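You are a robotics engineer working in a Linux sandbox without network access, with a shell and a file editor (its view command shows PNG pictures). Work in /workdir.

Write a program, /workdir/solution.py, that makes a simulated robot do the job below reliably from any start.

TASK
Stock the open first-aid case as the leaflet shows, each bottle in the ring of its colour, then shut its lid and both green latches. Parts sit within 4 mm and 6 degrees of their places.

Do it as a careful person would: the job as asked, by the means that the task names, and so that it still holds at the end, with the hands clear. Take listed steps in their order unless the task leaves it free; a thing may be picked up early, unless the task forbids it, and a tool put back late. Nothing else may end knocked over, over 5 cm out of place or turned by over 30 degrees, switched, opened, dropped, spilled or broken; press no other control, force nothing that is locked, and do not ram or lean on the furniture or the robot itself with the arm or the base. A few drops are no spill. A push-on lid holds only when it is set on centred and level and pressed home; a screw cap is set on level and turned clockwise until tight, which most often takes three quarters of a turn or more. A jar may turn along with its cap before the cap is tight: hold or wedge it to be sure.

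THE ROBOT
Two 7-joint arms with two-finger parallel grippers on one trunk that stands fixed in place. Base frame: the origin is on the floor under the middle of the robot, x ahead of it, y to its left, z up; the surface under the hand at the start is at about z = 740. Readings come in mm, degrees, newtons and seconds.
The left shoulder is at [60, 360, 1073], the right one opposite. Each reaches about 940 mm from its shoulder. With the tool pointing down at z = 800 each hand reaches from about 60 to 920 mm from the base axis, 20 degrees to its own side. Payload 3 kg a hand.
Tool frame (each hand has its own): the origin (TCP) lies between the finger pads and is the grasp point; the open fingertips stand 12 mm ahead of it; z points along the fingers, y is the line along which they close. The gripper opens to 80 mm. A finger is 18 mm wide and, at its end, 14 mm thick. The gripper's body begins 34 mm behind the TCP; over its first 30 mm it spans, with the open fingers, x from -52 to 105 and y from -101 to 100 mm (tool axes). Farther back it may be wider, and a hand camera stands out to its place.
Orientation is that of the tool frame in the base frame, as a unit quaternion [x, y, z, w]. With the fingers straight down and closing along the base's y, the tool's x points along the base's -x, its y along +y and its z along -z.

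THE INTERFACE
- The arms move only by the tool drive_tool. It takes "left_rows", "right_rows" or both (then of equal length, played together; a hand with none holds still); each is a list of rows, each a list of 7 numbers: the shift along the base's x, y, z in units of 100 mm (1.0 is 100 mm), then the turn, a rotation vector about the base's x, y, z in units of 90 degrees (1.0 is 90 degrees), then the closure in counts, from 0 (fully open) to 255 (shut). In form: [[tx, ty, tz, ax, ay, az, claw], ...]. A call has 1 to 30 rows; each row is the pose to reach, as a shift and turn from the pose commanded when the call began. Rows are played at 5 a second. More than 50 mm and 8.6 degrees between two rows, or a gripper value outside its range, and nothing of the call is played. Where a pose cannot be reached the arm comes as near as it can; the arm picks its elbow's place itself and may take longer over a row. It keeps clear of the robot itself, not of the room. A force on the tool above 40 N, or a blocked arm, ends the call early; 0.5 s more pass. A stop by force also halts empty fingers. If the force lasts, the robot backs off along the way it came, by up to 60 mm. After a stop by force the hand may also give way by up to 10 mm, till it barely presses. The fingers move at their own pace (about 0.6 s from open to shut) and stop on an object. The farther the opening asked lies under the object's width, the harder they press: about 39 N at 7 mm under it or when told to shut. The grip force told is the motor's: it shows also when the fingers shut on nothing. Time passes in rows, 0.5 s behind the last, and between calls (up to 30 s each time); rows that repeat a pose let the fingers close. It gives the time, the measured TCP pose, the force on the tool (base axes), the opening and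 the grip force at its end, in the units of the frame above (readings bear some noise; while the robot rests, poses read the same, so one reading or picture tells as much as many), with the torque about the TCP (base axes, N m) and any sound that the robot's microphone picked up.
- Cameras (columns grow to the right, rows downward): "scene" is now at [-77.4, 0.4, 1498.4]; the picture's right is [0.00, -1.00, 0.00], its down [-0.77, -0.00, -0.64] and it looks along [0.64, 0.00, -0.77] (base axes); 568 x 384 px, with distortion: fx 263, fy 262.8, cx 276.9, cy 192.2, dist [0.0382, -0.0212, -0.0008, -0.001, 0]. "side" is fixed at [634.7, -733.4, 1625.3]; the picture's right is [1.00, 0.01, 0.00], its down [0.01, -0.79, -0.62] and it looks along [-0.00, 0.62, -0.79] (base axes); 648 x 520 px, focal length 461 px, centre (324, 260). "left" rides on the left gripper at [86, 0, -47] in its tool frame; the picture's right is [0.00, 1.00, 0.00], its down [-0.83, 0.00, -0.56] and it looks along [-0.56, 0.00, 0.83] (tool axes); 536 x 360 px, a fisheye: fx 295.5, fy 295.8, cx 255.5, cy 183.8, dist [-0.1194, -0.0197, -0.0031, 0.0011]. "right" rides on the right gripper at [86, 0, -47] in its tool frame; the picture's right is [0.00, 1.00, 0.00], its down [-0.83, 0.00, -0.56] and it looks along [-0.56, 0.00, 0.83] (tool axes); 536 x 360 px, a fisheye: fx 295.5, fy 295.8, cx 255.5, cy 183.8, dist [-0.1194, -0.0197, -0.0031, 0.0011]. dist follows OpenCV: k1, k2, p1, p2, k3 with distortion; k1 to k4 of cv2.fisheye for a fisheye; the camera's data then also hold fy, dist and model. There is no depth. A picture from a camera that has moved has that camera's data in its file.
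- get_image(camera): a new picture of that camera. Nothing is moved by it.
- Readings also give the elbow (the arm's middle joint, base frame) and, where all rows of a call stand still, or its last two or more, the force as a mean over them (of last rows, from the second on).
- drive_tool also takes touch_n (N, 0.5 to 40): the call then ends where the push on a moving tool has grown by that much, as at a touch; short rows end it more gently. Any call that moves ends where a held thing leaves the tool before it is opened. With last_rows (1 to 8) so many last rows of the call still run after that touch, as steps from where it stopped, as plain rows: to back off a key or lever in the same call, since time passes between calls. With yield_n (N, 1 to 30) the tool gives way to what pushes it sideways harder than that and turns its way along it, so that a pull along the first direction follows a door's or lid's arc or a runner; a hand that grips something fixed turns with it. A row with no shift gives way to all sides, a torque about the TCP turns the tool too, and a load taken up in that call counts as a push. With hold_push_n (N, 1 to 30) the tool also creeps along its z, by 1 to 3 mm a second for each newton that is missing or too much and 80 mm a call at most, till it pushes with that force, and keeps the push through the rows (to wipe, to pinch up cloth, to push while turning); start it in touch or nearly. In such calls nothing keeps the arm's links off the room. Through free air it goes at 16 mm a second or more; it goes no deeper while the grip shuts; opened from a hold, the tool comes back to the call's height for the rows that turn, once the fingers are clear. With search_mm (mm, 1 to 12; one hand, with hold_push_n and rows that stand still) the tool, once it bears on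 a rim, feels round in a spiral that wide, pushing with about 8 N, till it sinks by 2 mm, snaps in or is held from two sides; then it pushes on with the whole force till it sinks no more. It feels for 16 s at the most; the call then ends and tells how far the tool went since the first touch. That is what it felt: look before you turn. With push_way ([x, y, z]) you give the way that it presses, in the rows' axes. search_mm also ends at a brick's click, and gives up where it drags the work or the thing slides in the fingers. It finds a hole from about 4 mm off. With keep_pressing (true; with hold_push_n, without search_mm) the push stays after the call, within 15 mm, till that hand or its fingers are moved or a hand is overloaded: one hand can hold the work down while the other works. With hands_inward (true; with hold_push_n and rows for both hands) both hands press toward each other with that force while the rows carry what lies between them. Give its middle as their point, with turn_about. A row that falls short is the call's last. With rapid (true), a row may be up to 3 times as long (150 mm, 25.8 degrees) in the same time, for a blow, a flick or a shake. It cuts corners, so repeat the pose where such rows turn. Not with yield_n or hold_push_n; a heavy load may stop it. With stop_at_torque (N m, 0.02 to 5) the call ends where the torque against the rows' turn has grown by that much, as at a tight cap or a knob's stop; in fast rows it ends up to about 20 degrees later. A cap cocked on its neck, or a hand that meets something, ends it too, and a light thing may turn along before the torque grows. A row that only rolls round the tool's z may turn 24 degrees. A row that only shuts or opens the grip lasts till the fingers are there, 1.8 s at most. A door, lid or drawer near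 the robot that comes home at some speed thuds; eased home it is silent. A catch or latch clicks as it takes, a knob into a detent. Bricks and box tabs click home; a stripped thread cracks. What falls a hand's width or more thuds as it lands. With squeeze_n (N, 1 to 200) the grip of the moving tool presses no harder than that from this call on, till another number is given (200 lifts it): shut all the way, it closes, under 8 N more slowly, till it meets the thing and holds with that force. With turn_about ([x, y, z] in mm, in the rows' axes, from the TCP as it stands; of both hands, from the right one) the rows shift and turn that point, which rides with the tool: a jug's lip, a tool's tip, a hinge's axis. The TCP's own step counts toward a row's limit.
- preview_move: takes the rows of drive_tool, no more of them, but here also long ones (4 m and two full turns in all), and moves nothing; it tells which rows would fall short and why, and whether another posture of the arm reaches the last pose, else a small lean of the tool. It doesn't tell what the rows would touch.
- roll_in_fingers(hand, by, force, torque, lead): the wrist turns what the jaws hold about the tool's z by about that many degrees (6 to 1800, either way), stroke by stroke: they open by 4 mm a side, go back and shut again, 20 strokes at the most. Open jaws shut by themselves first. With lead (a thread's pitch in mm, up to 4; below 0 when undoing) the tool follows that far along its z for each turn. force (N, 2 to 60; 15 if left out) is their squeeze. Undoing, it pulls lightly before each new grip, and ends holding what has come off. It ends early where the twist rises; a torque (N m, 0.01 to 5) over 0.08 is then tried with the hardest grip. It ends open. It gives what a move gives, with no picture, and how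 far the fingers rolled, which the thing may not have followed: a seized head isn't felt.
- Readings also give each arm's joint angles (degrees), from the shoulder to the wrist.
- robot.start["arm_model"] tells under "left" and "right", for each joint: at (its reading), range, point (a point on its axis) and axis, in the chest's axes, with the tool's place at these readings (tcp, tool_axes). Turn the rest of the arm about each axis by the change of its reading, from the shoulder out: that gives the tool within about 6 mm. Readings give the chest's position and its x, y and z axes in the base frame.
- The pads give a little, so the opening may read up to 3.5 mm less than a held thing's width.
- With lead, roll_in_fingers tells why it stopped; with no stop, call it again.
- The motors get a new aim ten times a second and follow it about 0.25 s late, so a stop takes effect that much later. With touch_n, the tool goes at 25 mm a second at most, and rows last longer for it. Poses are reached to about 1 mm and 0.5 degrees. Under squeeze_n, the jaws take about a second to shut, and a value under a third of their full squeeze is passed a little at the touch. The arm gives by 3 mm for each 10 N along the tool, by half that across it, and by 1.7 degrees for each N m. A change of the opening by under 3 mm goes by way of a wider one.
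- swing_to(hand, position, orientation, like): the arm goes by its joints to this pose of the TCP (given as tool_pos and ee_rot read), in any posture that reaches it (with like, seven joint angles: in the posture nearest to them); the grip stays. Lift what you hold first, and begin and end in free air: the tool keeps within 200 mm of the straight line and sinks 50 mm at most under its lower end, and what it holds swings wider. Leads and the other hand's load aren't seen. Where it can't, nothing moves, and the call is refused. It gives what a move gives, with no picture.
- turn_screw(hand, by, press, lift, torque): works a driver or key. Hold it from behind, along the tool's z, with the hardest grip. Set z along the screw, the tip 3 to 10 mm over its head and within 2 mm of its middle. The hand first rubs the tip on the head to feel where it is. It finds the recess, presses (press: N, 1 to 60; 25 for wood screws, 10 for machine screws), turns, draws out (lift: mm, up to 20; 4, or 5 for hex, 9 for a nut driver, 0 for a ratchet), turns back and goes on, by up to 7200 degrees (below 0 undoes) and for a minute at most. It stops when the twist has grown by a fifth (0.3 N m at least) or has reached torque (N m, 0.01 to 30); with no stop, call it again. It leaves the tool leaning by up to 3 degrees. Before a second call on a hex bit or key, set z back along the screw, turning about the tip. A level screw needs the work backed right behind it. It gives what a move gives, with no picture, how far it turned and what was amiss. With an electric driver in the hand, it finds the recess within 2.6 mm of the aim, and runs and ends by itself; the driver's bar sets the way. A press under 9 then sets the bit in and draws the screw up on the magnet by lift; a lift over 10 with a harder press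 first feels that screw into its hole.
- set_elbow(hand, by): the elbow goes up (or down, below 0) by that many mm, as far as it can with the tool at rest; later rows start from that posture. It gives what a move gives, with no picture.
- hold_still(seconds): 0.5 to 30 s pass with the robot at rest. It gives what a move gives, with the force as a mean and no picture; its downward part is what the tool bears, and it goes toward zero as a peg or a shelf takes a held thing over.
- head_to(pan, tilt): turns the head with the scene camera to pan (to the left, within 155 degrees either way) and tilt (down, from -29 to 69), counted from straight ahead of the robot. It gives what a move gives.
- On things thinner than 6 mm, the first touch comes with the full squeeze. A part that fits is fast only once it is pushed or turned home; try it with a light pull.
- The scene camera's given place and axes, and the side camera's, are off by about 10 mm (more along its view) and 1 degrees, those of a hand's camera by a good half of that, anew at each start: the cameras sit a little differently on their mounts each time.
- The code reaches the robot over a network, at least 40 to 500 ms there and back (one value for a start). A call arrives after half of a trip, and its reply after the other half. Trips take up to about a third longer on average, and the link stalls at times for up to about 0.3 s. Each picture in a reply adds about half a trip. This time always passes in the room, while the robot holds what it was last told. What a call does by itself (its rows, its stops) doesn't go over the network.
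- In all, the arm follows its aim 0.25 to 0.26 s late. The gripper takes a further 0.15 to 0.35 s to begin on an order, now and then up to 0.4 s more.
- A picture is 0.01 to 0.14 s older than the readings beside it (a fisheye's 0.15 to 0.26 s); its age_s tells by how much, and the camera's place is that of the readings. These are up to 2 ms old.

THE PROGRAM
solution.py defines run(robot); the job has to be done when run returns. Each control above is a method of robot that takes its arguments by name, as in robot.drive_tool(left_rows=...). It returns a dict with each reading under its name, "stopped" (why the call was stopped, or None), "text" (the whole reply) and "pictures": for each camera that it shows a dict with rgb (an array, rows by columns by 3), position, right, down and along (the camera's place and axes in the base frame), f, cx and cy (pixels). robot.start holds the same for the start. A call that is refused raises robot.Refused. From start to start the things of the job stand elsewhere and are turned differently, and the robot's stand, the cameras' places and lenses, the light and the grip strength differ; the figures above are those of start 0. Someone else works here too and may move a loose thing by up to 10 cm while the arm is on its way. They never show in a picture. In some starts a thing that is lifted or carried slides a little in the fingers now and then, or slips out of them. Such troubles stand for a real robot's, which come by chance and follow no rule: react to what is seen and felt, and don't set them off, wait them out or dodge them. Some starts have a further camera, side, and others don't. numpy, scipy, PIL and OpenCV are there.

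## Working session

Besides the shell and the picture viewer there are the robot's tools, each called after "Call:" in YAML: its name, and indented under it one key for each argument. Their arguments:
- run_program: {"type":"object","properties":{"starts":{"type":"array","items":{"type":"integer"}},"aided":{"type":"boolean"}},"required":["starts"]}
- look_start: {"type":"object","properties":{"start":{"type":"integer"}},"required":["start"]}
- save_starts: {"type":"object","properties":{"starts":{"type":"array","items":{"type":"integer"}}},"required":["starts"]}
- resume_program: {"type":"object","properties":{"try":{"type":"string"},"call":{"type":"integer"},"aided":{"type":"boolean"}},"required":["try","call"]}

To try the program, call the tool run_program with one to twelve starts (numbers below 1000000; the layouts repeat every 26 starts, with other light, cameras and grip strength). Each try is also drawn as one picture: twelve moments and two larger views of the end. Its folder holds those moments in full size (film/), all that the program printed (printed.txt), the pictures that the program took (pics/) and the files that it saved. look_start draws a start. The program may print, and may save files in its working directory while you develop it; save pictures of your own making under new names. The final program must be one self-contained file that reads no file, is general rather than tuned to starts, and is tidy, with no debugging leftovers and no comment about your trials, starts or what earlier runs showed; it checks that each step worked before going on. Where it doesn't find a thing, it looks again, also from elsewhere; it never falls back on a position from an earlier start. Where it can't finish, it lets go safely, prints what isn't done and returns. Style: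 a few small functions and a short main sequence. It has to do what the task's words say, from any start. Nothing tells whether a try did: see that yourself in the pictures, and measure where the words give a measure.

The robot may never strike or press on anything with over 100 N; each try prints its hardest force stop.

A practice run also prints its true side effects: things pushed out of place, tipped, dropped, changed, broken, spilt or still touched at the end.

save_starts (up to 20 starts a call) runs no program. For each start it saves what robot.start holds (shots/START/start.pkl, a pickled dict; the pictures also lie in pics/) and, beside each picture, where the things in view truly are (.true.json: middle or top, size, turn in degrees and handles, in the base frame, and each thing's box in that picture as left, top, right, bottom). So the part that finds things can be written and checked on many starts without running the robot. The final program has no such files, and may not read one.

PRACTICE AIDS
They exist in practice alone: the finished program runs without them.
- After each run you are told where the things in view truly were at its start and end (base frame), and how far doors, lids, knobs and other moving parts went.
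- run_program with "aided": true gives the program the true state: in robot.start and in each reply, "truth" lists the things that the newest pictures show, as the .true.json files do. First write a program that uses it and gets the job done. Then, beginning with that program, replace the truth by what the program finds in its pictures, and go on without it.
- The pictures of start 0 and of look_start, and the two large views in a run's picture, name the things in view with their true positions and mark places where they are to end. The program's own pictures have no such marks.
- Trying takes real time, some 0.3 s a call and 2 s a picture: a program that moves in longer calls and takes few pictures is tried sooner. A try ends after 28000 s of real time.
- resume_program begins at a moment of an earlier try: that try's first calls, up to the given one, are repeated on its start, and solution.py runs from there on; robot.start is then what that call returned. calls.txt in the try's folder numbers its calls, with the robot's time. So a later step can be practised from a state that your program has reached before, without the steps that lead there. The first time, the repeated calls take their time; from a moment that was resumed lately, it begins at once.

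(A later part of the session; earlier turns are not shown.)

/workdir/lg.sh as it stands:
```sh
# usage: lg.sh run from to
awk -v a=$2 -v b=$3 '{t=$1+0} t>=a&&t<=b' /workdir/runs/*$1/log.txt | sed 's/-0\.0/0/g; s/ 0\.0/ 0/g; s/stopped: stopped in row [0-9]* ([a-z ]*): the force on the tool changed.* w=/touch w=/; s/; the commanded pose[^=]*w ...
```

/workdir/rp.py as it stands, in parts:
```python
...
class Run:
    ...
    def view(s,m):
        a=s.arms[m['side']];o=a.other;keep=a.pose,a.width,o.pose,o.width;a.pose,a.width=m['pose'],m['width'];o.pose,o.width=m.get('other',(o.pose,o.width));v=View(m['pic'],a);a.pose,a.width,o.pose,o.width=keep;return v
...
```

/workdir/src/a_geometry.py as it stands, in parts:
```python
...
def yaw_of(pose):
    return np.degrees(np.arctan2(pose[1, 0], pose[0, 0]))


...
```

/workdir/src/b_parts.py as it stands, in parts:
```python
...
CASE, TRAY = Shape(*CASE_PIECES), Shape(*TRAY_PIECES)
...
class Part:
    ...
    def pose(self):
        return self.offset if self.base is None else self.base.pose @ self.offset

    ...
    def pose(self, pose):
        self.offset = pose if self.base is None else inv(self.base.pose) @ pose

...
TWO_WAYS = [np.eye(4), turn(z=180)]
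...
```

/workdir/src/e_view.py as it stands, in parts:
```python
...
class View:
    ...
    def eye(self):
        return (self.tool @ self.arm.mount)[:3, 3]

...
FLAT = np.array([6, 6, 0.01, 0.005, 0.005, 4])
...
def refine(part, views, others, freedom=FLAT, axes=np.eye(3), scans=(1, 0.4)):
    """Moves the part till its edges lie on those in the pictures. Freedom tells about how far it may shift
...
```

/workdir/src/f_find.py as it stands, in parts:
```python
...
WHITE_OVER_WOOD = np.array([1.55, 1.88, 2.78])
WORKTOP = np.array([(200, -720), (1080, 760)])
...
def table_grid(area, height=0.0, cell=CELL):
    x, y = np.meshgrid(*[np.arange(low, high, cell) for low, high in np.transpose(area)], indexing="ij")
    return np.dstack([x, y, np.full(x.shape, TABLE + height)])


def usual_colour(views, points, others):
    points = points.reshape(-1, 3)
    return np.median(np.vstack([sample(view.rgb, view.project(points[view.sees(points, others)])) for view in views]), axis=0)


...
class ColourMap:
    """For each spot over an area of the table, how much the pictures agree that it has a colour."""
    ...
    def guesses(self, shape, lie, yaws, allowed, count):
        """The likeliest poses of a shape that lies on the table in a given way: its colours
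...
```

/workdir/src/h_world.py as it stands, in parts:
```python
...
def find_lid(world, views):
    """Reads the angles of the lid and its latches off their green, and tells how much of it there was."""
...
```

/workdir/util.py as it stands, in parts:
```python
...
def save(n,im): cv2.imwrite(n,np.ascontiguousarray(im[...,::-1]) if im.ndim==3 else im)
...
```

```bash
cd /workdir && cat z_dev.py src/h_world.py src/f_find.py
```

```text
import pickle,time,traceback
np.set_printoptions(suppress=True,precision=1,linewidth=200)
DEV=dict(rec=[],t=0,truth={},bad=0,lines=[],call=0)
class Counted:
    def __init__(s,r): s.r=r;s.start=r.start;s.Refused=r.Refused
    def __getattr__(s,n): DEV['call']+=1;return getattr(s.r,n)
def fmt(a):
    if isinstance(a,np.ndarray): return '['+' '.join(f'{x:.1f}' for x in a)+']'
    return f'{a:.2f}' if isinstance(a,(float,np.floating)) else str(a)
def log(tag,part,views,*a):
    if tag=='world': DEV['w']=part;return
    w=DEV['w'];e=''
    if DEV['truth'] and tag in('spot','insp','over','down','load') and part.offset is not None:
        ws=part.name.split();c=[t for t in DEV['truth'] if all(x in t['name'] for x in ws)]
        m=moved(part.pose,(0,2.5,40)) if part.name=='case' else part.middle
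        if c and tag not in('over','down'): e=' err'+fmt(min((m-t['centre'] for t in c),key=norm))
    line=f"{DEV['t']:.0f}s #{len(DEV['rec'])} {tag} {part.name} "+' '.join(map(fmt,a))+e;DEV['lines'].append(line)
    parts=[w.case,w.rack,w.lid,*w.latches,*w.items]
    DEV['rec'].append(dict(line=line,tag=tag,idx=parts.index(part) if part in parts else None,views=[v.meta for v in views],poses=[None if p.offset is None else p.pose for p in parts] if w.case.offset is not None else None,
        lost=[p.lost for p in parts],bases=[parts.index(p.base) if p.base in parts else getattr(p.base,'side',None) for p in parts],arms=[(x.posture,x.pose,x.width,x.mount,x.white) for x in w.arms],truth=DEV['truth'],lid=(w.lid_angle,w.latch_angles),call=DEV['call'],aims=[(x.aim,x.claw) for x in w.arms]))
    if tag.isupper() and line.split(' ',2)[2]!=DEV.get('last'): print(line[:110].replace('TROUBLE case','!'));DEV['last']=line.split(' ',2)[2]
    if tag in('TROUBLE','seek'):
        DEV['bad']+=1
        if DEV['bad']>MAXBAD: raise RuntimeError('dev stop')
MAXBAD=10;MAXREAL=2400
_note=Arm.note
def note(self,reply):
    DEV['t']=reply['time_s']
    for l in reply['text'].splitlines():
        if l.startswith('heard'): DEV['lines'].append(f"{DEV['t']:.0f}s {l}")
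    if reply['stopped']: DEV['lines'].append(f"{DEV['t']:.0f}s stopped: {reply['stopped']} w={reply[self.side+'_gripper_width']} at {reply[self.side+'_tool_pos']}")
    return _note(self,reply)
Arm.note=note
def look(self):
    self.note(self.robot.hold_still(seconds=0.5));r=self.robot.get_image(camera=self.side);DEV['truth']=r.get('truth') or {}
    p=r['pictures'][self.side];view=View(p,self);view.meta=dict(pic=p,side=self.side,pose=self.pose,width=self.width,other=(self.other.pose,self.other.width),t=DEV['t']);self.pose=view.tool
    DEV.setdefault('views',[]).append(view.meta);return view
Arm.look=look
_run=run
def run(robot):
    t0=time.time();c0=time.process_time()
    import signal
    def late(*a): raise TimeoutError('dev time')
    try: signal.signal(signal.SIGALRM,late);signal.alarm(MAXREAL)
    except Exception as e: print('no alarm',e)
    try: _run(Counted(robot))
    except RuntimeError as e: print(e)
    except Exception: print("".join(l for l in traceback.format_exc().splitlines(True) if "^^" not in l)[-450:])
    w=DEV['w'];print('END',round(DEV['t']),'real',round(time.time()-t0),'cpu',round(time.process_time()-c0),'open:',[i.name for i in w.items if not i.seated][:3])
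    open('log.txt','w').write('\n'.join(DEV['lines'])+'\n');pickle.dump(dict(rec=DEV['rec'],views=DEV.get('views'),furniture=w.furniture,worktop=w.worktop,start={k:v for k,v in DEV.get('start',robot.start).items() if k!='pictures'}),open('rec.pkl','wb'))
# ---------------------------------------------------------------- knowing where things are

HINGE, LATCH_PIVOT = shift(0, 90, 75), shift(0, -180.7, 17.8)
WALL_GAP = 16
TABLE_LOOKS = [(450, -360, 0, 85), (800, -360, 0, 68), (830, -70, 20, 57), (640, -400, -80, 75)]


class World:
    """Both arms, and all that has been seen on the table."""

    def __init__(self, robot):
        self.arms = left, right = Arm(robot, "left"), Arm(robot, "right")
        left.other, right.other = right, left
        self.case, self.rack = Part("case", CASE), Part("rack", RACK)
        self.lid = Part("lid", LID, base=self.case)
        self.latches = [Part("latch", LATCH, base=self.lid) for _ in SIDES]
        self.steps = leaflet_steps(self.case)
        self.items = sum(self.steps, [])
        self.tray = self.items[-1].host
        self.furniture = np.zeros((0, 3))
        self.worktop = WORKTOP
        self.lid_angle, self.latch_angles = np.inf, [np.inf, np.inf]

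    def set_lid(self, lid_angle, latch_angles):
        self.lid_angle, self.latch_angles = float(lid_angle), list(latch_angles)
        self.lid.offset = HINGE @ turn(x=-lid_angle)
        for latch, side, latch_angle in zip(self.latches, SIDES, latch_angles):
            latch.offset = shift(80 * side) @ LATCH_PIVOT @ turn(x=-latch_angle)

    def solids(self, *but):
        """The parts that hide what is behind them."""
        parts = [self.case, self.rack, *self.latches, *[item for item in self.items if not item.lost]]
        return [part for part in parts if part.offset is not None and part not in but]

    def stand_in(self, part):
        """A copy of a part to fit to pictures, and the parts that may hide it. The rims of the case and of the
        tray in it are so close and alike that both count as one."""
        guess, whole = copy(part), part is self.case is self.tray.base and self.tray.miss()[0] < 4
        guess.shape = CASE_WITH_TRAY if whole else part.shape
        return guess, self.solids(part, *[self.tray][:int(whole)])

    def kit(self):
        """The case and all that moves along with it."""
        return [self.case, self.lid, *self.latches, *[item for item in self.items if isinstance(item.base, Part)]]

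    def kit_shape(self):
        """How the case and all that moves along with it look from above."""
        shape, inward, kit = copy(CASE), inv(self.case.pose), self.kit()
        skin = np.vstack([part.skin for part in kit])
        bare = ~np.any([part.hides(self.case.middle + UP * 600, skin) for part in kit if part is not self.lid], axis=0)
        shape.skin = moved(inward, skin)[bare]
        shape.normals = np.vstack([part.shape.normals @ (inward @ part.pose)[:3, :3].T for part in kit])[bare]
        shape.colours = np.concatenate([part.shape.colours for part in kit])[bare]
        return shape

    @contextmanager
    def supposing(self, pose, lid_angle=None):
        """For planning as if the case stood at another pose, or its lid at another angle."""
        actual, self.case.pose = (self.case.pose, self.lid_angle), pose
        self.set_lid(self.lid_angle if lid_angle is None else lid_angle, self.latch_angles)
        try:
            yield
        finally:
            self.case.pose = actual[0]
            self.set_lid(actual[1], self.latch_angles)

    def space(self, arm, *but):
        parts = self.solids(arm.held, *but) + [self.lid] * (self.lid.offset is not None and self.lid not in but)
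        return Space(arm, np.vstack([self.furniture] + [part.skin for part in parts]))

    def on_table(self, spots, margin=0):
        return ((spots[..., :2] > self.worktop[0] + margin) & (spots[..., :2] < self.worktop[1] - margin)).all(-1)

    def carrier(self):
        """The arm that holds something, if one does."""
        return next((arm for arm in self.arms if arm.held), None)

    def arms_for(self, point):
        return sorted(self.arms, key=lambda arm: norm(arm.chain.shoulder - point))


def park(world, arm):
    if abs(arm.posture - arm.parked).max() > 10:
        travel(world.space(arm), arm.parked)


def looks_at(world, arm, sights):
    """Pictures from those of some sights that the arm can get to; each is a point, a yaw, a dip and a distance."""
    views = []
    park(world, arm.other)
    if arm.claw and not arm.held:
        arm.jaws(80)
    for target, yaw, dip, distance in sights:
        poses = [arm.looking(np.array(target), yaw + aside, dip - flatter, distance + back) for aside, back, flatter
                 in product((0, 25, -25), (0, 70, 150), (0, 12, 24))]
        try:
            go_to(world.space(arm), poses)
            views.append(arm.look())
        except Trouble:
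            continue
    return views


def rating(part, views, others, freedom=FLAT, axes=np.eye(3)):
    """Fits a part to the pictures, and tells how well its edges and colours agree with them."""
    return refine(part, views, others, freedom, axes) * agreement(part, views, others)


def greenness(views, points):
    """How green the pictures are at each row of points."""
    total, count = 0, 1e-6
    for view in views:
        pixels = view.project(points)
        red, green, blue = np.moveaxis(sample(view.rgb, pixels) / view.arm.white + 0.04, -1, 0)
        seen = sample(view.open, pixels)
        total, count = total + (np.clip(np.log(green / np.maximum(red, blue)), 0, 0.3) * seen).sum(-1), count + seen.sum(-1)
    return total / count / 0.3


def find_lid(world, views):
    """Reads the angles of the lid and its latches off their green, and tells how much of it there was."""
    lids, flaps = np.arange(0, 125.0), np.arange(0, 150.0, 3)
    flap = np.array(list(product((-18, 0, 18), [0], spread(-38, -2, 6))))
    flap = np.array([[moved(shift(80 * side) @ LATCH_PIVOT @ turn(x=-by), flap) for by in flaps] for side in SIDES])
    poses = [world.case.pose @ HINGE @ turn(x=-by) for by in lids]
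    rims = greenness(views, np.array([moved(pose, LID_RIM.rims[::3, :3]) for pose in poses]))
    latches = greenness(views, np.array([moved(pose, flap) for pose in poses]))
    scores = 2 * rims + latches.max(2).mean(1)
    world.set_lid(lids[scores.argmax()], [np.median(flaps[row >= row.max() * 0.97]) for row in latches[scores.argmax()]])
    return scores.max()


def find_case(world, views):
    """Finds the case anywhere on the table. Its lid tells its back from its front."""
    case, found = world.case, []
    for case.pose in ColourMap(views, WORKTOP).guesses(CASE, np.eye(4), np.arange(0, 180, 4), world.on_table, 4):
        share = refine(case, views, [], FLAT * 2.5)
        for case.pose in [case.pose @ twin for twin in TWO_WAYS]:
            found.append((share * find_lid(world, views), case.pose))
    score, case.pose = max(found, key=lambda guess: guess[0])
    find_lid(world, views)
    return score


def case_sights(world, arm):
    return [(world.case.middle, yaw * arm.mirror, dip, 400) for yaw, dip in ((-70, 80), (10, 62), (100, 70))]


def meet_the_case(world):
    """Finds the case, and calibrates the hands' cameras on it. Gives the pictures taken."""
    views = []
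    for arm in world.arms:
        arm.move(shift(z=max(TABLE + 440 - arm.pose[2, 3], 0)) @ arm.pose)
    for x, yaw in ((540, 55), (600, 0), (450, 100)):
        for arm in world.arms:
            views += looks_at(world, arm, [((x, 30, TABLE), yaw * arm.mirror, 64, 590)])
            own = [view for view in views if view.arm is arm]
            arm.white = usual_colour(own, table_grid([(300, -500), (900, 500)], cell=15), []) * WHITE_OVER_WOOD
            find_pads(own)
        if find_case(world, views) > 0.4:
            break
    else:
        raise Trouble("the case is nowhere to be seen")
    for arm in world.arms[::-1]:
        views += looks_at(world, arm, case_sights(world, arm) + table_sights(arm))
        own = [view for view in views if view.arm is arm]
        floor = moved(world.case.pose, table_grid([(-110, -55), (110, 55)], 4 - TABLE, 8))
        arm.white = usual_colour(own, floor, [world.case, world.lid])
        find_pads(own)
    refine(world.case, views, [], FLAT * 1.5)
    if calibrate(views, [world.case], (8, 6, 5, 4, 3, 3, 2, 2, 1.5, 1.5)) < 0.35:
        raise Trouble("the cameras could not be calibrated")
    find_lid(world, views)
    world.case.lost = False
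    return views


def table_sights(arm, aside=0):
    return [((x, y * arm.mirror, TABLE), (yaw + aside) * arm.mirror, dip, 420 / np.sin(np.radians(dip)))
            for x, y, yaw, dip in TABLE_LOOKS]


def tried(world, views, shape, pose, freedom, axes):
    """The rating of a shape near a guessed pose, and the pose that fits best there."""
    part, others = Part("guess", shape, pose), [world.case, *world.latches]
    return rating(part, nearest_views(views, part.middle, others + [world.lid]), others, freedom, axes), part.pose


def candidates(world, colours, shape, lies, is_round):
    """The ratings and poses of the places where a shape may lie, best first."""
    found = []
    for lie in lies:
        yaws = np.zeros(1) if is_round and abs(lie[2, 2]) > 0.5 else np.arange(0, 360, 6)
        freedom = FLAT * np.r_[0.8 + abs(lie[:2, :3]) @ shape.size / 70, 1, 1, 1, 1.2 if len(yaws) > 1 else 0.001]
        found += [tried(world, colours.views, shape, pose, freedom, (pose @ inv(lie))[:3, :3])
                  for pose in colours.guesses(shape, lie, yaws, world.on_table, 6)]
    return sorted(found, key=lambda guess: -guess[0])


def is_taken(world, shape, pose):
    """Whether something else is known to be where a shape would be."""
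    points = moved(pose, shape.skin[::7])
    return any((part.shape.distance(moved(inv(part.pose), points)) < 3).mean() > 0.3 for part in world.solids())


def find_items(world, colours, items, upright, enough):
    """Seeks lost items in a colour map, large ones first."""
    for item in sorted(items, key=lambda item: -norm(item.shape.size)):
        for score, pose in candidates(world, colours, item.shape, item.lies[:1 if upright else None], item.round):
            if score > enough and not is_taken(world, item.shape, pose):
                item.base, item.pose, item.lost = None, pose, False
                break


def find_rack(world, colours, enough):
    """Finds the rack with its dividers, taking care not to mistake one of them for the other."""
    _, pose = candidates(world, colours, FULL_RACK, ONE_WAY, False)[0]
    score, pose = max((tried(world, colours.views, FULL_RACK, pose @ shift(x, y) @ twin, FLAT * [3, 1, 1, 1, 1, 1], pose[:3, :3])
                       for x, y, twin in product((0, 25, -25), (0, 50, -50), TWO_WAYS)), key=lambda guess: guess[0])
    if score > enough:
        world.rack.pose = pose
        for divider, side in zip(world.items, SIDES):
            divider.pose, divider.lost = pose @ shift(0, 25 * side, 6), False


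def blobs(mask, width):
    """A mask without what is narrower than a width."""
    return cv2.morphologyEx(mask.astype(np.uint8), cv2.MORPH_OPEN, np.ones((int(width / CELL) | 1,) * 2))


def map_worktop(world, colours):
    wood = table_grid(WORKTOP)[blobs(colours.layer("wood", 0) > 0.25, 40) > 0, :2]
    world.worktop = np.array([wood.min(0), wood.max(0)])


def map_furniture(world, colours):
    """Takes the table's far and left ends for walls, and all else on it that is neither wood nor known for heaps."""
    spots, (far, left) = table_grid(WORKTOP), world.worktop[1] + WALL_GAP
    heights = spread(TABLE, TABLE + 800, 16)
    walls = [*product([far], spread(WORKTOP[0, 1], left, 16), heights[:30]), *product(spread(0, far, 16), [left], heights)]
    known = cKDTree(np.vstack([part.skin for part in world.solids() + [world.lid]])[:, :2])
    unknown = known.query(spots[..., :2], distance_upper_bound=16)[0] > 15
    strange = 1 - blobs(1 - blobs((colours.layer("wood", 0) < 0.1) & unknown & (spots[..., 0] > 320), 24), 50)
    tops = np.clip((distance_transform_edt(strange, (CELL, CELL * 5)) - CELL) * 1.75, 46, 280)
    heaps = (spots + tops[..., None] * UP)[::2, ::2][strange[::2, ::2] > 0]
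    heaps = heaps[(heaps[:, :2] < world.worktop[1] - 8).all(1)]
    world.furniture = np.vstack([walls, heaps, heaps - UP * 15, heaps - UP * 30])


def take_stock(world, views):
    """Finds everything on the table."""
    colours = ColourMap(views, WORKTOP, [world.case, world.lid])
    map_worktop(world, colours)
    find_rack(world, colours, 0.2)
    find_items(world, colours, world.items[2:], True, 0.15)
    map_furniture(world, colours)


# ---------------------------------------------------------------- finding things

HUES = {                                      # logs of red / green, blue / green and brightness, and their spreads
    "wood": (0.24, -0.41, -0.5, 0.05, 0.07, 0.5), "white": (0.01, -0.01, -0.1, 0.05, 0.07, 0.5),
    "mint": (-0.085, -0.055, -0.3, 0.04, 0.05, 0.6), "green": (-0.6, -0.58, -1.0, 0.25, 0.13, 0.7),
    "teal": (-0.65, -0.02, -1.3, 0.22, 0.1, 0.6), "blue": (-0.3, 0.34, -0.6, 0.22, 0.14, 0.7),
    "yellow": (0.16, -1.2, -0.2, 0.07, 0.4, 0.6), "brown": (0.48, -0.5, -1.3, 0.12, 0.2, 0.45),
    "pink": (0.39, -0.15, -0.6, 0.07, 0.09, 0.6), "beige": (0.14, -0.205, 0.05, 0.03, 0.04, 0.26)}
WHITE_OVER_WOOD = np.array([1.55, 1.88, 2.78])
WORKTOP = np.array([(200, -720), (1080, 760)])
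CELL, LAYER = 4.0, 8.0


def table_grid(area, height=0.0, cell=CELL):
    x, y = np.meshgrid(*[np.arange(low, high, cell) for low, high in np.transpose(area)], indexing="ij")
    return np.dstack([x, y, np.full(x.shape, TABLE + height)])


def usual_colour(views, points, others):
    points = points.reshape(-1, 3)
    return np.median(np.vstack([sample(view.rgb, view.project(points[view.sees(points, others)])) for view in views]), axis=0)


def likeness(view, rgb, shaded=False):
    """How much pixels look like each of the named colours, from 0 to 1. In the shade, brightness tells nothing."""
    logs = np.log(rgb / view.arm.white + 0.04, dtype=np.float32)
    traits = (logs[..., 0] - logs[..., 1], logs[..., 2] - logs[..., 1], logs.max(-1))[:2 if shaded else 3]
    odds = np.stack([(1 + sum(((trait - hue[index]) / hue[index + 3]) ** 2 for index, trait in enumerate(traits)) / 4) ** -4
                     for hue in HUES.values()], axis=-1)
    return odds / (odds.sum(-1, keepdims=True) + 0.002)


def agreement(part, views, others):
    """How well the pictures show the part's colours where they would be in sight, from 0 to 1."""
    shape, stride = part.shape, len(part.shape.skin) // 1500 + 1
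    points, normals = moved(part.pose, shape.skin[::stride]), shape.normals[::stride] @ part.pose[:3, :3].T
    expected = shape.colours[::stride, None] == np.array(list(HUES))
    alike, areas = np.zeros(len(HUES)), np.full(len(HUES), 1e-9)
    for view in views:
        facing = (unit(view.eye - points) * normals).sum(1) - 0.2
        seen = facing > 0
        seen[seen] = view.sees(points[seen], [part, *others])
        shown = likeness(view, sample(view.rgb, view.project(points[seen])), norm(view.eye - part.middle) < 250)
        alike += facing[seen] @ (expected[seen] * shown)
        areas += facing[seen] @ expected[seen]
    return np.exp(np.average(np.log(alike / areas + 0.01), weights=np.sqrt(areas)))


class ColourMap:
    """For each spot over an area of the table, how much the pictures agree that it has a colour."""

    def __init__(self, views, area, screens=()):
        self.views, self.area, self.layers = views, area, {}
        self.stacks = [(likeness(view, view.rgb) * 255).astype(np.uint8) for view in views]
        self.trusts = [view.open.copy() for view in views]
        for (view, trust), part in product(zip(views, self.trusts), screens):
            hull = cv2.convexHull(view.project(moved(part.pose, part.shape.rims[:, :3])).astype(np.int32))
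            trust *= cv2.fillConvexPoly(np.ones_like(trust), hull, 0.03)

    def layer(self, colour, level):
        if level not in self.layers:
            spots, total, whole = table_grid(self.area, level * LAYER), 0, 0.001
            for view, stack, trust in zip(self.views, self.stacks, self.trusts):
                pixels = view.project(spots)
                weight = sample(trust, pixels) * (400 / norm(spots - view.eye, axis=2).astype(np.float32)) ** 4
                total, whole = total + sample(stack, pixels) * weight[..., None], whole + weight
            self.layers[level] = dict(zip(HUES, np.moveaxis(total, 2, 0).copy() / whole / 255))
        return self.layers[level][colour]

    def share(self, colour, points):
        """For each spot, how much of a colour the points meet when they are shifted there."""
        cells = np.round(points / (CELL, CELL, LAYER)).astype(int)
        (rows, columns), rim = self.layer(colour, cells[0, 2]).shape, abs(cells[:, :2]).max()
        total = np.zeros((rows + 2 * rim, columns + 2 * rim), np.float32)
        for row, column, level in cells:
            total[rim - row:, rim - column:][:rows, :columns] += self.layer(colour, level)
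        return total[rim:, rim:][:rows, :columns] / len(cells)

    def guesses(self, shape, lie, yaws, allowed, count):
        """The likeliest poses of a shape that lies on the table in a given way: its colours
        should be where it is, and not round it."""
        points, chance = moved(lie, shape.skin), np.random.default_rng(0)
        upper = (shape.normals @ lie[2, :3] > -0.3) & (points[:, 2] > 1) & (shape.colours != "plain")
        colours, areas = np.unique(shape.colours[upper], return_counts=True)
        low, high = points[upper].min(0), points[upper].max(0)
        around = outline(*((high - low)[:2] / 2 + 12), 12, 12)[0] + (low + high)[:2] / 2
        spots = table_grid(self.area)
        scores = np.tile(allowed(spots).astype(np.float32), (len(yaws), 1, 1))
        for colour, weight in zip(colours, areas ** 0.5 / (areas ** 0.5).sum()):
            inside = chance.choice(points[upper & (shape.colours == colour)], 80)
            outside = np.c_[around, np.full(len(around), np.percentile(inside[:, 2], 70))]
            for score, yaw in zip(scores, yaws):
                contrast = self.share(colour, moved(turn(z=yaw), inside)) - 0.7 * self.share(colour, moved(turn(z=yaw), outside))
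                score *= np.maximum(contrast, 0.01) ** weight
        poses = []
        for _ in range(count):
            index, row, column = np.unravel_index(scores.argmax(), scores.shape)
            poses.append(shift(*spots[row, column]) @ turn(z=yaws[index]) @ lie)
            alike = abs((yaws - yaws[index] + 180) % 360 - 180) < 50
            scores[np.multiply.outer(alike, norm(spots - spots[row, column], axis=2) < 15 + (high - low)[:2].min() / 3)] = 0
        return poses


def nearest_views(views, point, others, count=4):
    """The pictures that show a point best."""
    return sorted(views, key=lambda view: norm(view.eye - point) + 1000 * (not view.sees(point[None], [])[0])
                  + 400 * (not view.sees(point[None], others)[0]))[:count]
```

```bash
cd /workdir && cat rp.py v1.py dev.py; sh lg.sh 025_start30 0 400; echo; sh lg.sh 025_start47 0 400 | tail -15
```

```text
from dev import *
class Run:
    def __init__(s,name):
        s.dir=sorted(glob.glob(f'/workdir/runs/*{name}'))[-1];s.d=pickle.load(open(s.dir+'/rec.pkl','rb'));s.rec=s.d['rec']
        s.w=World(types.SimpleNamespace(start=s.d['start']));s.w.furniture=s.d['furniture'];s.w.worktop=s.d['worktop']
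        s.parts=[s.w.case,s.w.rack,s.w.lid,*s.w.latches,*s.w.items];s.arms={a.side:a for a in s.w.arms}
    def view(s,m):
        a=s.arms[m['side']];o=a.other;keep=a.pose,a.width,o.pose,o.width;a.pose,a.width=m['pose'],m['width'];o.pose,o.width=m.get('other',(o.pose,o.width));v=View(m['pic'],a);a.pose,a.width,o.pose,o.width=keep;return v
    def at(s,k):
        r=s.rec[k];w=s.w
        for a,(q,T,wd,m,wh) in zip(w.arms,r['arms']): a.posture,a.pose,a.aim,a.width,a.mount,a.white,a.held=q,T,T,wd,m,wh,None
        for p,T,l in zip(s.parts,r['poses'],r['lost']): p.base,p.offset,p.lost=None,T,l
        for p,b in zip(s.parts,r['bases']):
            if b is not None:
                p.put_on(s.arms[b] if isinstance(b,str) else s.parts[b])
                if isinstance(b,str): s.arms[b].held=p
        w.lid_angle,w.latch_angles=r['lid']
        for it in w.items: it.check_seat()
        return w,s.parts[r['idx']],[s.view(m) for m in r['views']]
    def moves(s,tol=2.5):
        last={}
        for r in s.rec:
            for t in r['truth'] or []:
                if 'roll' in t['name'] or 'gauze' in t['name']: continue
                n=t['name'];c=np.array(t['centre'])
                if n in last and norm(c-last[n])>tol and n.split()[-2] not in r['line'] or n in last and 'case' in n and norm(c-last[n])>tol: print('  ',r['line'][:32],'|',n,c-last[n])
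                last[n]=c
from rp import *
import dev;dev.log=lambda *a:None
ims=[]
for a in sys.argv[1:]:
    n,k,*j=a.split(':');R=Run(n);w,p,V=R.at(int(k));print(R.rec[int(k)]['line'])
    for v in (V if not j else [V[int(j[0])]]):
        ims.append(draw(v,list(dict.fromkeys([w.case,p])),2,w.solids()))
save('/workdir/v1.png',tile(ims,2)) if False else None
from PIL import Image
while len(ims)%2 and len(ims)>1: ims.append(ims[0]*0)
Image.fromarray(np.vstack([np.hstack(ims[i:i+2]) for i in range(0,len(ims),2)])).save('v1.png')
import os;os.environ["OMP_NUM_THREADS"]=os.environ["OPENBLAS_NUM_THREADS"]="1"
import sys,time,types
from util import *
np.set_printoptions(suppress=True,precision=2,linewidth=200)
for f in sorted(glob.glob('/workdir/src/*.py')): exec(compile(open(f).read(),f,'exec'))
class FakeArm:
    def __init__(s,side): s.side=side;s.mount=CAMERA.copy();s.width=80;s.wood=None;s.other=types.SimpleNamespace(pose=shift(0,0,5000),width=80)
def views_of(S,arms=None):
    P=pickle.load(open(f'/workdir/data/{S}.pkl','rb'));arms=arms or {h:FakeArm(h) for h in('left','right')};V=[]
    for c in P:
        if c['side'] in arms:
            A=arms[c['side']];A.pose=c['tool'];A.other.pose=shift(0,0,5000);v=View(c,A);v.tag=c['tag'];V.append(v)
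    return V,arms
def tpose(t):
    T=shift(*t['centre'][:2],t['foot_top_z'][0])@turn(z=t['yaw'])
    if 'case' in t['name']: T=T@shift(y=-2.5)
    if 'gauze' in t['name']: T=shift(*t['centre'])@turn(z=t['yaw'])@turn(x=90)
    return T
def draw(v,parts,k=2,others=None,crop=False,gain=1.3):
    im=np.clip(up(v.rgb,k)*gain,0,255).astype(np.uint8);U=[]
    for p in parts:
        u=v.project(moved(p.pose,v.edges(p,[o for o in (others or parts) if o is not p])[0]));U.append(u)
        for q in u: cv2.circle(im,tuple(np.round((q+.5)*k-.5).astype(int)),1 if k!=2 else 1,(255,0,0),-1)
    if crop:
        u=np.vstack(U)
        if not len(u): return im[:10,:10]
        lo=np.maximum(u.min(0)*k-20,0).astype(int);hi=(u.max(0)*k+20).astype(int);im=im[lo[1]:hi[1],lo[0]:hi[0]]
    return im[::-1,::-1].copy()
SH={'first-aid case':CASE,'low divider':Shape(block('green',0,0,(0,42),79,1.5)),'tall divider':Shape(block('green',0,0,(0,68),79,1.5)),
 'chest syrup carton':CARTON,'blue wipes pack':WIPES,'spirit bottle':bottle_shape('white',21.5,116),'lotion bottle':bottle_shape('yellow',21.5,98),
 'saline bottle':bottle_shape('blue',16.5,96),'iodine bottle':bottle_shape('brown',16.5,88),'bottle carrier':CARRIER,'sleeved gauze bandage':GAUZE,
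 'pink strapping roll':roll_shape('pink'),'blue strapping roll':roll_shape('blue')}
def true_parts(S):
    ps=[Part(t['name'],SH[t['name']],tpose(t)) for t in truth(S)];ps.sort(key=lambda p:list(SH).index(p.name));return ps
def world(S,f='cal2.pkl'):
    cal=pickle.load(open('/workdir/'+f,'rb'))[S];V,arms=views_of(S)
    for h in arms: arms[h].mount=cal[0][h]
    return V,arms,[Part(n,SH[n],T) for n,T in cal[1]]
def avg_ortho(items,plane,val,r1,r2,k=4,title=''):
    cs=[dict(rgb=v.rgb,v=v,T=T) for v,T in items]
    return ortho(cs,lambda c,Q:c['v'].project(moved(c['T'],Q)),(np.eye(3),np.zeros(3)),plane,val,r1,r2,k,title=title)
def close7():
    _,arms,ps=world(7);V=[]
    for c in pickle.load(open('/workdir/runs/006_start7/pics.pkl','rb')):
        if c['side'] in arms: A=arms[c['side']];A.pose=shift(*c['p']);V.append(View(c,A))
    return V,arms,ps
def zoom(v,p,others=(),size=260,marks=True,gain=1.4):
    u=v.project(moved(p.pose,p.shape.rims[:,:3]));c=(u.min(0)+u.max(0))/2;k=size/(np.ptp(u,axis=0).max()*1.25)
    im=cv2.warpAffine(v.rgb,np.array([[k,0,size/2-k*c[0]],[0,k,size/2-k*c[1]]]),(size,size),flags=cv2.INTER_CUBIC);im=(im*gain).clip(0,255).astype(np.uint8)
    if marks:
        for q in v.project(moved(p.pose,v.edges(p,others)[0])): cv2.circle(im,tuple(np.round((q-c)*k+size/2).astype(int)),1,(255,0,0) if 'pink' not in p.name else (0,255,0),-1)
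    return im[::-1,::-1].copy()
```

```bash
cd /workdir && cat > t5.py <<'E'
from rp import *
import dev;dev.log=lambda *a:None
ims=[]
for n in ('025_start30','025_start47'):
    R=Run(n);w=R.w
    V=[R.view(m) for m in R.d['views']]
    print(n,len(V),[ (t['name'],t['centre'],t['yaw']) for t in R.d['start']['truth'] if 'case' in t['name']])
    for arm in w.arms:
        own=[v for v in V if v.arm is arm]
        arm.white=usual_colour(own, table_grid([(300, -500), (900, 500)], cell=15), []) * WHITE_OVER_WOOD
        print(arm.white)
    for v in V[:4]: ims.append(v.rgb[::-1,::-1])
    case=w.case
    for case.pose in ColourMap(V, WORKTOP).guesses(CASE, np.eye(4), np.arange(0, 180, 4), w.on_table, 4):
        p0=case.pose
        share = refine(case, V, [], FLAT * 2.5)
        print(p0[:3,3],yaw_of(p0),'->',case.pose[:3,3],yaw_of(case.pose),share,[round(find_lid(w,V),2) for case.pose in [case.pose @ twin for twin in TWO_WAYS]])
from PIL import Image
Image.fromarray(np.vstack([np.hstack(ims[i:i+2]) for i in range(0,8,2)])).save('v1.png')
E
python t5.py
```

```text
025_start30 6 [('first-aid case', [629.0, 44.0, 780.0], 84.0)]
[177.32 195.18 212.5 ]
[172.25 185.14 200.52]
[932. 672. 740.] 0.0 -> [923.07 690.45 740.  ] -0.4008340835968779 0.1189648 [np.float64(0.09), np.float64(0.02)]
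[992. 612. 740.] 88.0 -> [1005.82  596.17  740.  ] 87.08945061311312 0.3602875 [np.float64(0.05), np.float64(0.1)]
[924. 668. 740.] 176.0 -> [928.65 677.89 740.  ] 169.72502908774257 0.12931453 [np.float64(0.03), np.float64(0.09)]
[992. 276. 740.] 92.0 -> [991.64 280.5  740.  ] 82.84240629780004 0.32279214 [np.float64(0.14), np.float64(0.08)]
025_start47 6 [('first-aid case', [588.0, -68.0, 780.0], -97.0)]
[148.36 154.16 147.05]
[151.89 159.57 155.2 ]
[596. -68. 740.] 84.0 -> [587.62 -66.79 740.  ] 83.22002580312054 0.34699664 [np.float64(0.07), np.float64(0.97)]
[932. 672. 740.] 0.0 -> [911.37 657.16 740.  ] -1.189135115720067 0.06557387 [np.float64(0.01), np.float64(0.01)]
[936. 668. 740.] 176.0 -> [951.97 647.15 740.  ] -177.5144108267234 0.08978402 [np.float64(0.04), np.float64(0.03)]
[ 636. -108.  740.] 176.0 -> [ 624.97 -125.58  740.  ] 175.82439676123107 0.18556646 [np.float64(0.33), np.float64(0.34)]Traceback (most recent call last):
    typemode, rawmode, color_modes = _fromarray_typemap[typekey]
                                     ~~~~~~~~~~~~~~~~~~^^^^^^^^^
KeyError: ((1, 1, 3), '<f4')

The above exception was the direct cause of the following exception:

Traceback (most recent call last):
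  File "/workdir/t5.py", line 19, in <module>
    Image.fromarray(np.vstack([np.hstack(ims[i:i+2]) for i in range(0,8,2)])).save('v1.png')
    ~~~~~~~~~~~~~~~^^^^^^^^^^^^^^^^^^^^^^^^^^^^^^^^^^^^^^^^^^^^^^^^^^^^^^^^^^
TypeError: Cannot handle this data type: (1, 1, 3), <f4
```

View /workdir/v1.png

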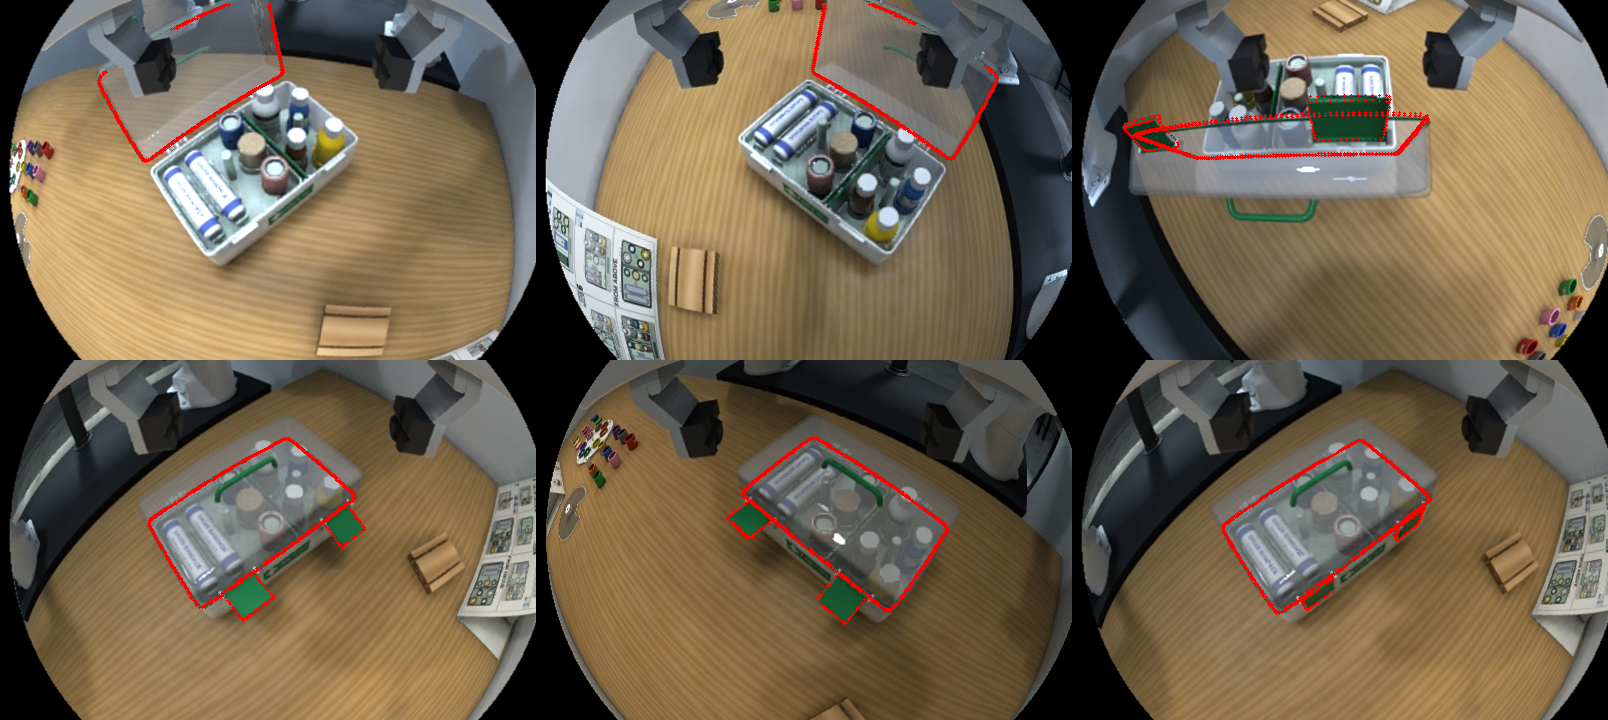

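```bash
cd /workdir && sed -i 's/ims.append(v.rgb\[::-1,::-1\])/ims.append(v.rgb[::-1,::-1].astype(np.uint8))/; s/ims\[i:i+2\]) for i in range(0,8,2)/ims[i:i+2]) for i in (0,4)/' t5.py && python t5.py >/dev/null; cat src/e_view.py
```

```text
# ---------------------------------------------------------------- measuring in pictures

def sample(image, pixels, way=cv2.INTER_LINEAR):
    """The image's values at an array of pixels."""
    flat = pixels.reshape(-1, 2).astype(np.float32)
    grid = np.resize(flat, (len(flat) // 1000 + 1, 1000, 2)) if len(flat) else np.zeros((1, 1, 2), np.float32)
    values = cv2.remap(image, grid, None, way, borderMode=cv2.BORDER_REPLICATE)
    return values.reshape(-1, *image.shape[2:])[:len(flat)].reshape(*pixels.shape[:-1], *image.shape[2:])


class View:
    """A picture from a hand's camera."""

    def __init__(self, picture, arm):
        self.arm, self.rgb = arm, picture["rgb"].astype(np.float32)
        self.focal, self.centre = np.array([picture["f"], picture["fy"]]), np.array([picture["cx"], picture["cy"]])
        self.bulge = np.r_[1, picture["dist"]][::-1]
        axes = np.transpose([picture["right"], picture["down"], picture["along"]])
        self.tool = arm.pose.copy()
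        self.tool[:3, :3] = Rotation.from_matrix(axes @ CAMERA[:3, :3].T).as_matrix()
        self.usable = np.zeros(self.rgb.shape[:2], np.float32)
        cv2.circle(self.usable[4:-4, 4:-4], (self.centre - 4).astype(int), 250, 1, -1)
        self.open = self.usable.copy()
        self.cover(self.tool, finger_boxes(arm.width))
        if moved(inv(self.tool @ arm.mount), arm.other.pose[:3, 3])[2] > 120:
            self.cover(arm.other.pose, np.r_[finger_boxes(arm.other.width), HAND_BOXES, [CAMERA_BOX]])

    def cover(self, pose, boxes):
        """Takes what some boxes hide out of the open part of the picture."""
        for box in boxes + np.tile([-2.0, 2.0], 3):
            corners = self.project(moved(pose, list(product(*box.reshape(3, 2)))))
            cv2.fillConvexPoly(self.open, cv2.convexHull(corners.astype(np.int32)), 0)

    @property
    def eye(self):
        return (self.tool @ self.arm.mount)[:3, 3]

    def project(self, points):
        local = moved(inv(self.tool @ self.arm.mount), points)
        aside = np.hypot(local[..., 0], local[..., 1]) + 1e-9
        slant = np.minimum(np.arctan2(aside, local[..., 2]), 1.35)
        return local[..., :2] * (slant * np.polyval(self.bulge, slant ** 2) / aside)[..., None] * self.focal + self.centre

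    def sees(self, points, parts):
        seen = sample(self.open, self.project(points)) > 0.99
        for part in parts:
            seen[seen] = ~part.hides(self.eye, points[seen])
        return seen

    def edges(self, part, others):
        """The points of the part's edges that are in sight, and their directions, in the part's frame."""
        known = part.base is self.arm and part.imprint
        points, directions = known or part.shape.edges(moved(inv(part.pose), self.eye))
        seen = self.sees(moved(part.pose, points), others if known else [part, *others])
        return points[seen], directions[seen]

    def imprint(self, part, others):
        """Like edges, but just as this picture shows them, print and all."""
        facing = (unit(moved(inv(part.pose), self.eye) - part.shape.skin) * part.shape.normals).sum(1)
        seen = self.sees(part.skin, [part, *others]) & (facing > 0.35)
        skin, normals = part.shape.skin[seen], part.shape.normals[seen]
        level = unit(np.cross(normals, (0.01, 0, 1)))
        groups = self.edges(part, others), (skin, level), (skin, np.cross(normals, level))
        points, directions = map(np.vstack, zip(*groups))
        _, slopes, places, weights = self.match(part.pose, (points, directions), 4)
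        points = points + slopes * (places / (slopes ** 2).sum(1))[:, None] @ part.pose[:3, :3]
        return points[weights > 0.6], directions[weights > 0.6]

    def profiles(self, pose, edges, reach):
        """Reads the picture across a model's edges. Gives the model's points, how many pixels each moves across
        its edge for a step along each axis, and for each half pixel the strength and place of an edge there."""
        points = moved(pose, edges[0])
        pixels = self.project(points)
        slopes = (self.project(points[:, None] + np.eye(3) * 0.01) - pixels[:, None]) / 0.01
        along = unit(np.einsum("ni,nij->nj", edges[1] @ pose[:3, :3].T, slopes))
        across = along[:, ::-1] * [1, -1]
        offsets = np.arange(-reach - 1, reach + 1.01, 0.5)
        strips = pixels[:, None] + across[:, None] * offsets[:, None] + np.multiply.outer([-1.2, 0, 1.2], along[:, None])
        colours = sample(self.rgb, strips, cv2.INTER_CUBIC).mean(0)
        steps = norm(colours[:, 2:] - colours[:, :-2], axis=2) / (colours[:, 1:-1].mean(2) + 30)
        before, here, after = steps[:, :-2], steps[:, 1:-1], steps[:, 2:]
        places = offsets[2:-2] + np.clip((after - before) / (2 * here - before - after + 1e-6), -1, 1) / 4
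        peaks = np.where((here >= before) & (here > after), here, 0) * sample(self.usable, pixels)[:, None]
        return points, np.einsum("nij,nj->ni", slopes, across), peaks, places

    def match(self, pose, edges, reach):
        """Like profiles, but ends with the place of the likeliest edge for each point, and how sure that is."""
        points, slopes, peaks, places = self.profiles(pose, edges, reach)
        best = np.arange(len(points)), (np.sqrt(peaks) * np.exp(-(places / reach) ** 2)).argmax(1)
        return points, slopes, places[best], sureness(peaks[best])


def sureness(strength):
    return strength ** 2 / (strength ** 2 + 0.07 ** 2)


def leverage(points, slopes, pivot):
    """How far edge points move in the picture for each component of a step about a pivot."""
    return np.c_[slopes, np.radians(np.cross(points - pivot, slopes))]


def robust_step(rows, misses, weights, scale, stiffness, rest):
    """The step that best cancels the misses, drawn toward rest by a stiffness matrix."""
    step = np.zeros(rows.shape[1])
    for _ in range(5):
        weighted = rows.T * (weights / (1 + ((misses - rows @ step) / scale) ** 2))
        step = np.linalg.solve(weighted @ rows + stiffness, weighted @ misses + stiffness @ rest)
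    return step


FLAT = np.array([6, 6, 0.01, 0.005, 0.005, 4])


def scan(part, views, others, freedom):
    """Tries many steps of the part at once, and takes the one that brings most of its edges onto the pictures'."""
    steps = np.random.default_rng(0).uniform(-1, 1, (1200, 6)) * np.linspace(0, 1, 1200)[:, None] ** 0.2 @ freedom.T
    votes = np.zeros(len(steps))
    for view in views:
        edges = view.edges(part, others)
        points, slopes, peaks, _ = view.profiles(part.pose, [row[::len(row) // 400 + 1] for row in edges], 24)
        if len(points):
            gains = cv2.GaussianBlur(np.pad(sureness(peaks), ((0, 0), (6, 6))), (9, 1), 1.6)
            columns = np.round(2 * leverage(points, slopes, part.middle) @ steps.T).astype(int) + gains.shape[1] // 2
            votes += np.take_along_axis(gains, columns.clip(0, gains.shape[1] - 1), 1).sum(0)
    part.nudge(steps[votes.argmax()])


def refine(part, views, others, freedom=FLAT, axes=np.eye(3), scans=(1, 0.4)):
    """Moves the part till its edges lie on those in the pictures. Freedom tells about how far it may shift
    along and turn round each of the axes. Gives the share of its edges that were found."""
    freedom, first = np.kron(np.eye(2), axes) * freedom, part.centred
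    for share in scans:
        scan(part, views, others, freedom * share)
    edges = [view.edges(part, others) for view in views]
    for reach in (3, 2, 1.5, 1.5):
        points, slopes, misses, weights = map(np.concatenate, zip(
            *[view.match(part.pose, seen, reach) for view, seen in zip(views, edges)]))
        part.nudge(robust_step(leverage(points, slopes, part.middle), misses, weights, reach / 3,
                               inv(freedom @ freedom.T), step_to(part.centred, first)))
    return (weights * (abs(misses) < 0.9)).sum() / (len(weights) + 5)


ANEW, LIKELY_STILL, STILL = [(0.04, 1, ()), (0, 1, (1, 0.4))], [(0.12, 0.03, ()), (0, 1, (1, 0.4))], [(0, 0.02, ())]


def track(part, views, others, freedom=FLAT, axes=np.eye(3), tries=ANEW):
    """Like refine, for a part that may well be where it was. Takes the best of some tries,
    each with a head start, a share of the freedom, and its scans."""
    first, fits = part.pose, []
    for bonus, leash, scans in tries:
        part.pose = first
        fits.append((refine(part, views, others, freedom * leash, axes, scans), bonus, part.pose))
    share, _, part.pose = max(fits, key=lambda fit: fit[0] + fit[1])
    return share


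def pad_edges(outward=0.0):
    """Points on or beside the sharp edges of the open finger pads, and their directions, in the tool frame."""
    ends = np.array([[(8.6, 42, 10), (8.6, 48.5, 10)], [(8.6, 49.6, -4.5), (8.6, 49.5, 7)],
                     [(-8.6, 41, -5.3), (-8.6, 45.5, -5.45)]]) + np.array([[UP], [(0, 1, 0)], [-UP]]) * outward
    ends = np.r_[ends, ends * [1, -1, 1]]
    return np.vstack([np.linspace(*pair, 10) for pair in ends]), np.repeat(unit(ends[:, 1] - ends[:, 0]), 10, axis=0)


def find_pads(views):
    """Shifts the camera on its hand till the dark finger pads fall where its pictures show them."""
    view, light = views[0], np.log(np.mean([view.rgb for view in views], axis=(0, 3)) + 10)
    steps = np.array(list(product(spread(-14, 14, 0.8), spread(-14, 14, 0.8), spread(-28, 28, 2)))) @ CAMERA[:3, :3].T
    inside, outside = (sample(light, view.project(moved(view.tool, pad_edges(way)[0][::3] - steps[:, None])))
                       for way in (-0.7, 0.7))
    view.arm.mount = shift(*steps[np.minimum(outside - inside, 0.6).sum(1).argmax()]) @ view.arm.mount


def calibrate(views, parts, reaches):
    """Finds how the cameras sit on their hands, together with the places of parts seen from many sides.
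    Gives the share of the edges that were found."""
    arms = list(dict.fromkeys(view.arm for view in views))
    stiffness = np.diag(np.power(np.r_[np.tile((3, 3, 5, 0.3, 0.3, 0.3), len(arms)), np.tile(FLAT, len(parts))], -2.0))
    for reach in reaches:
        found = []
        for view in views:
            matches = [view.match(part.pose, view.edges(part, parts[:1]), reach) for part in parts]
            matches.append(view.match(view.tool, pad_edges(), 4))
            for index, (points, slopes, misses, weights) in enumerate(matches):
                rows = np.zeros((len(points), len(arms) + len(parts), 6))
                rows[:, arms.index(view.arm)] = -leverage(points, slopes, view.eye) @ np.kron(np.eye(2), view.tool[:3, :3])
                if index < len(parts):
                    rows[:, len(arms) + index] = leverage(points, slopes, parts[index].pose[:3, 3])
                found.append((rows.reshape(len(points), len(stiffness)), misses, weights))
        rows, misses, weights = map(np.concatenate, zip(*found))
        steps = robust_step(rows, misses, weights, reach / 3, stiffness, np.zeros(len(stiffness))).reshape(-1, 6)
        for arm, step in zip(arms, steps):
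            arm.mount = nudged(arm.mount, step)
        for part, step in zip(parts, steps[len(arms):]):
            part.pose = nudged(part.pose, step)
    return (weights * (abs(misses) < 0.9)).mean()
```

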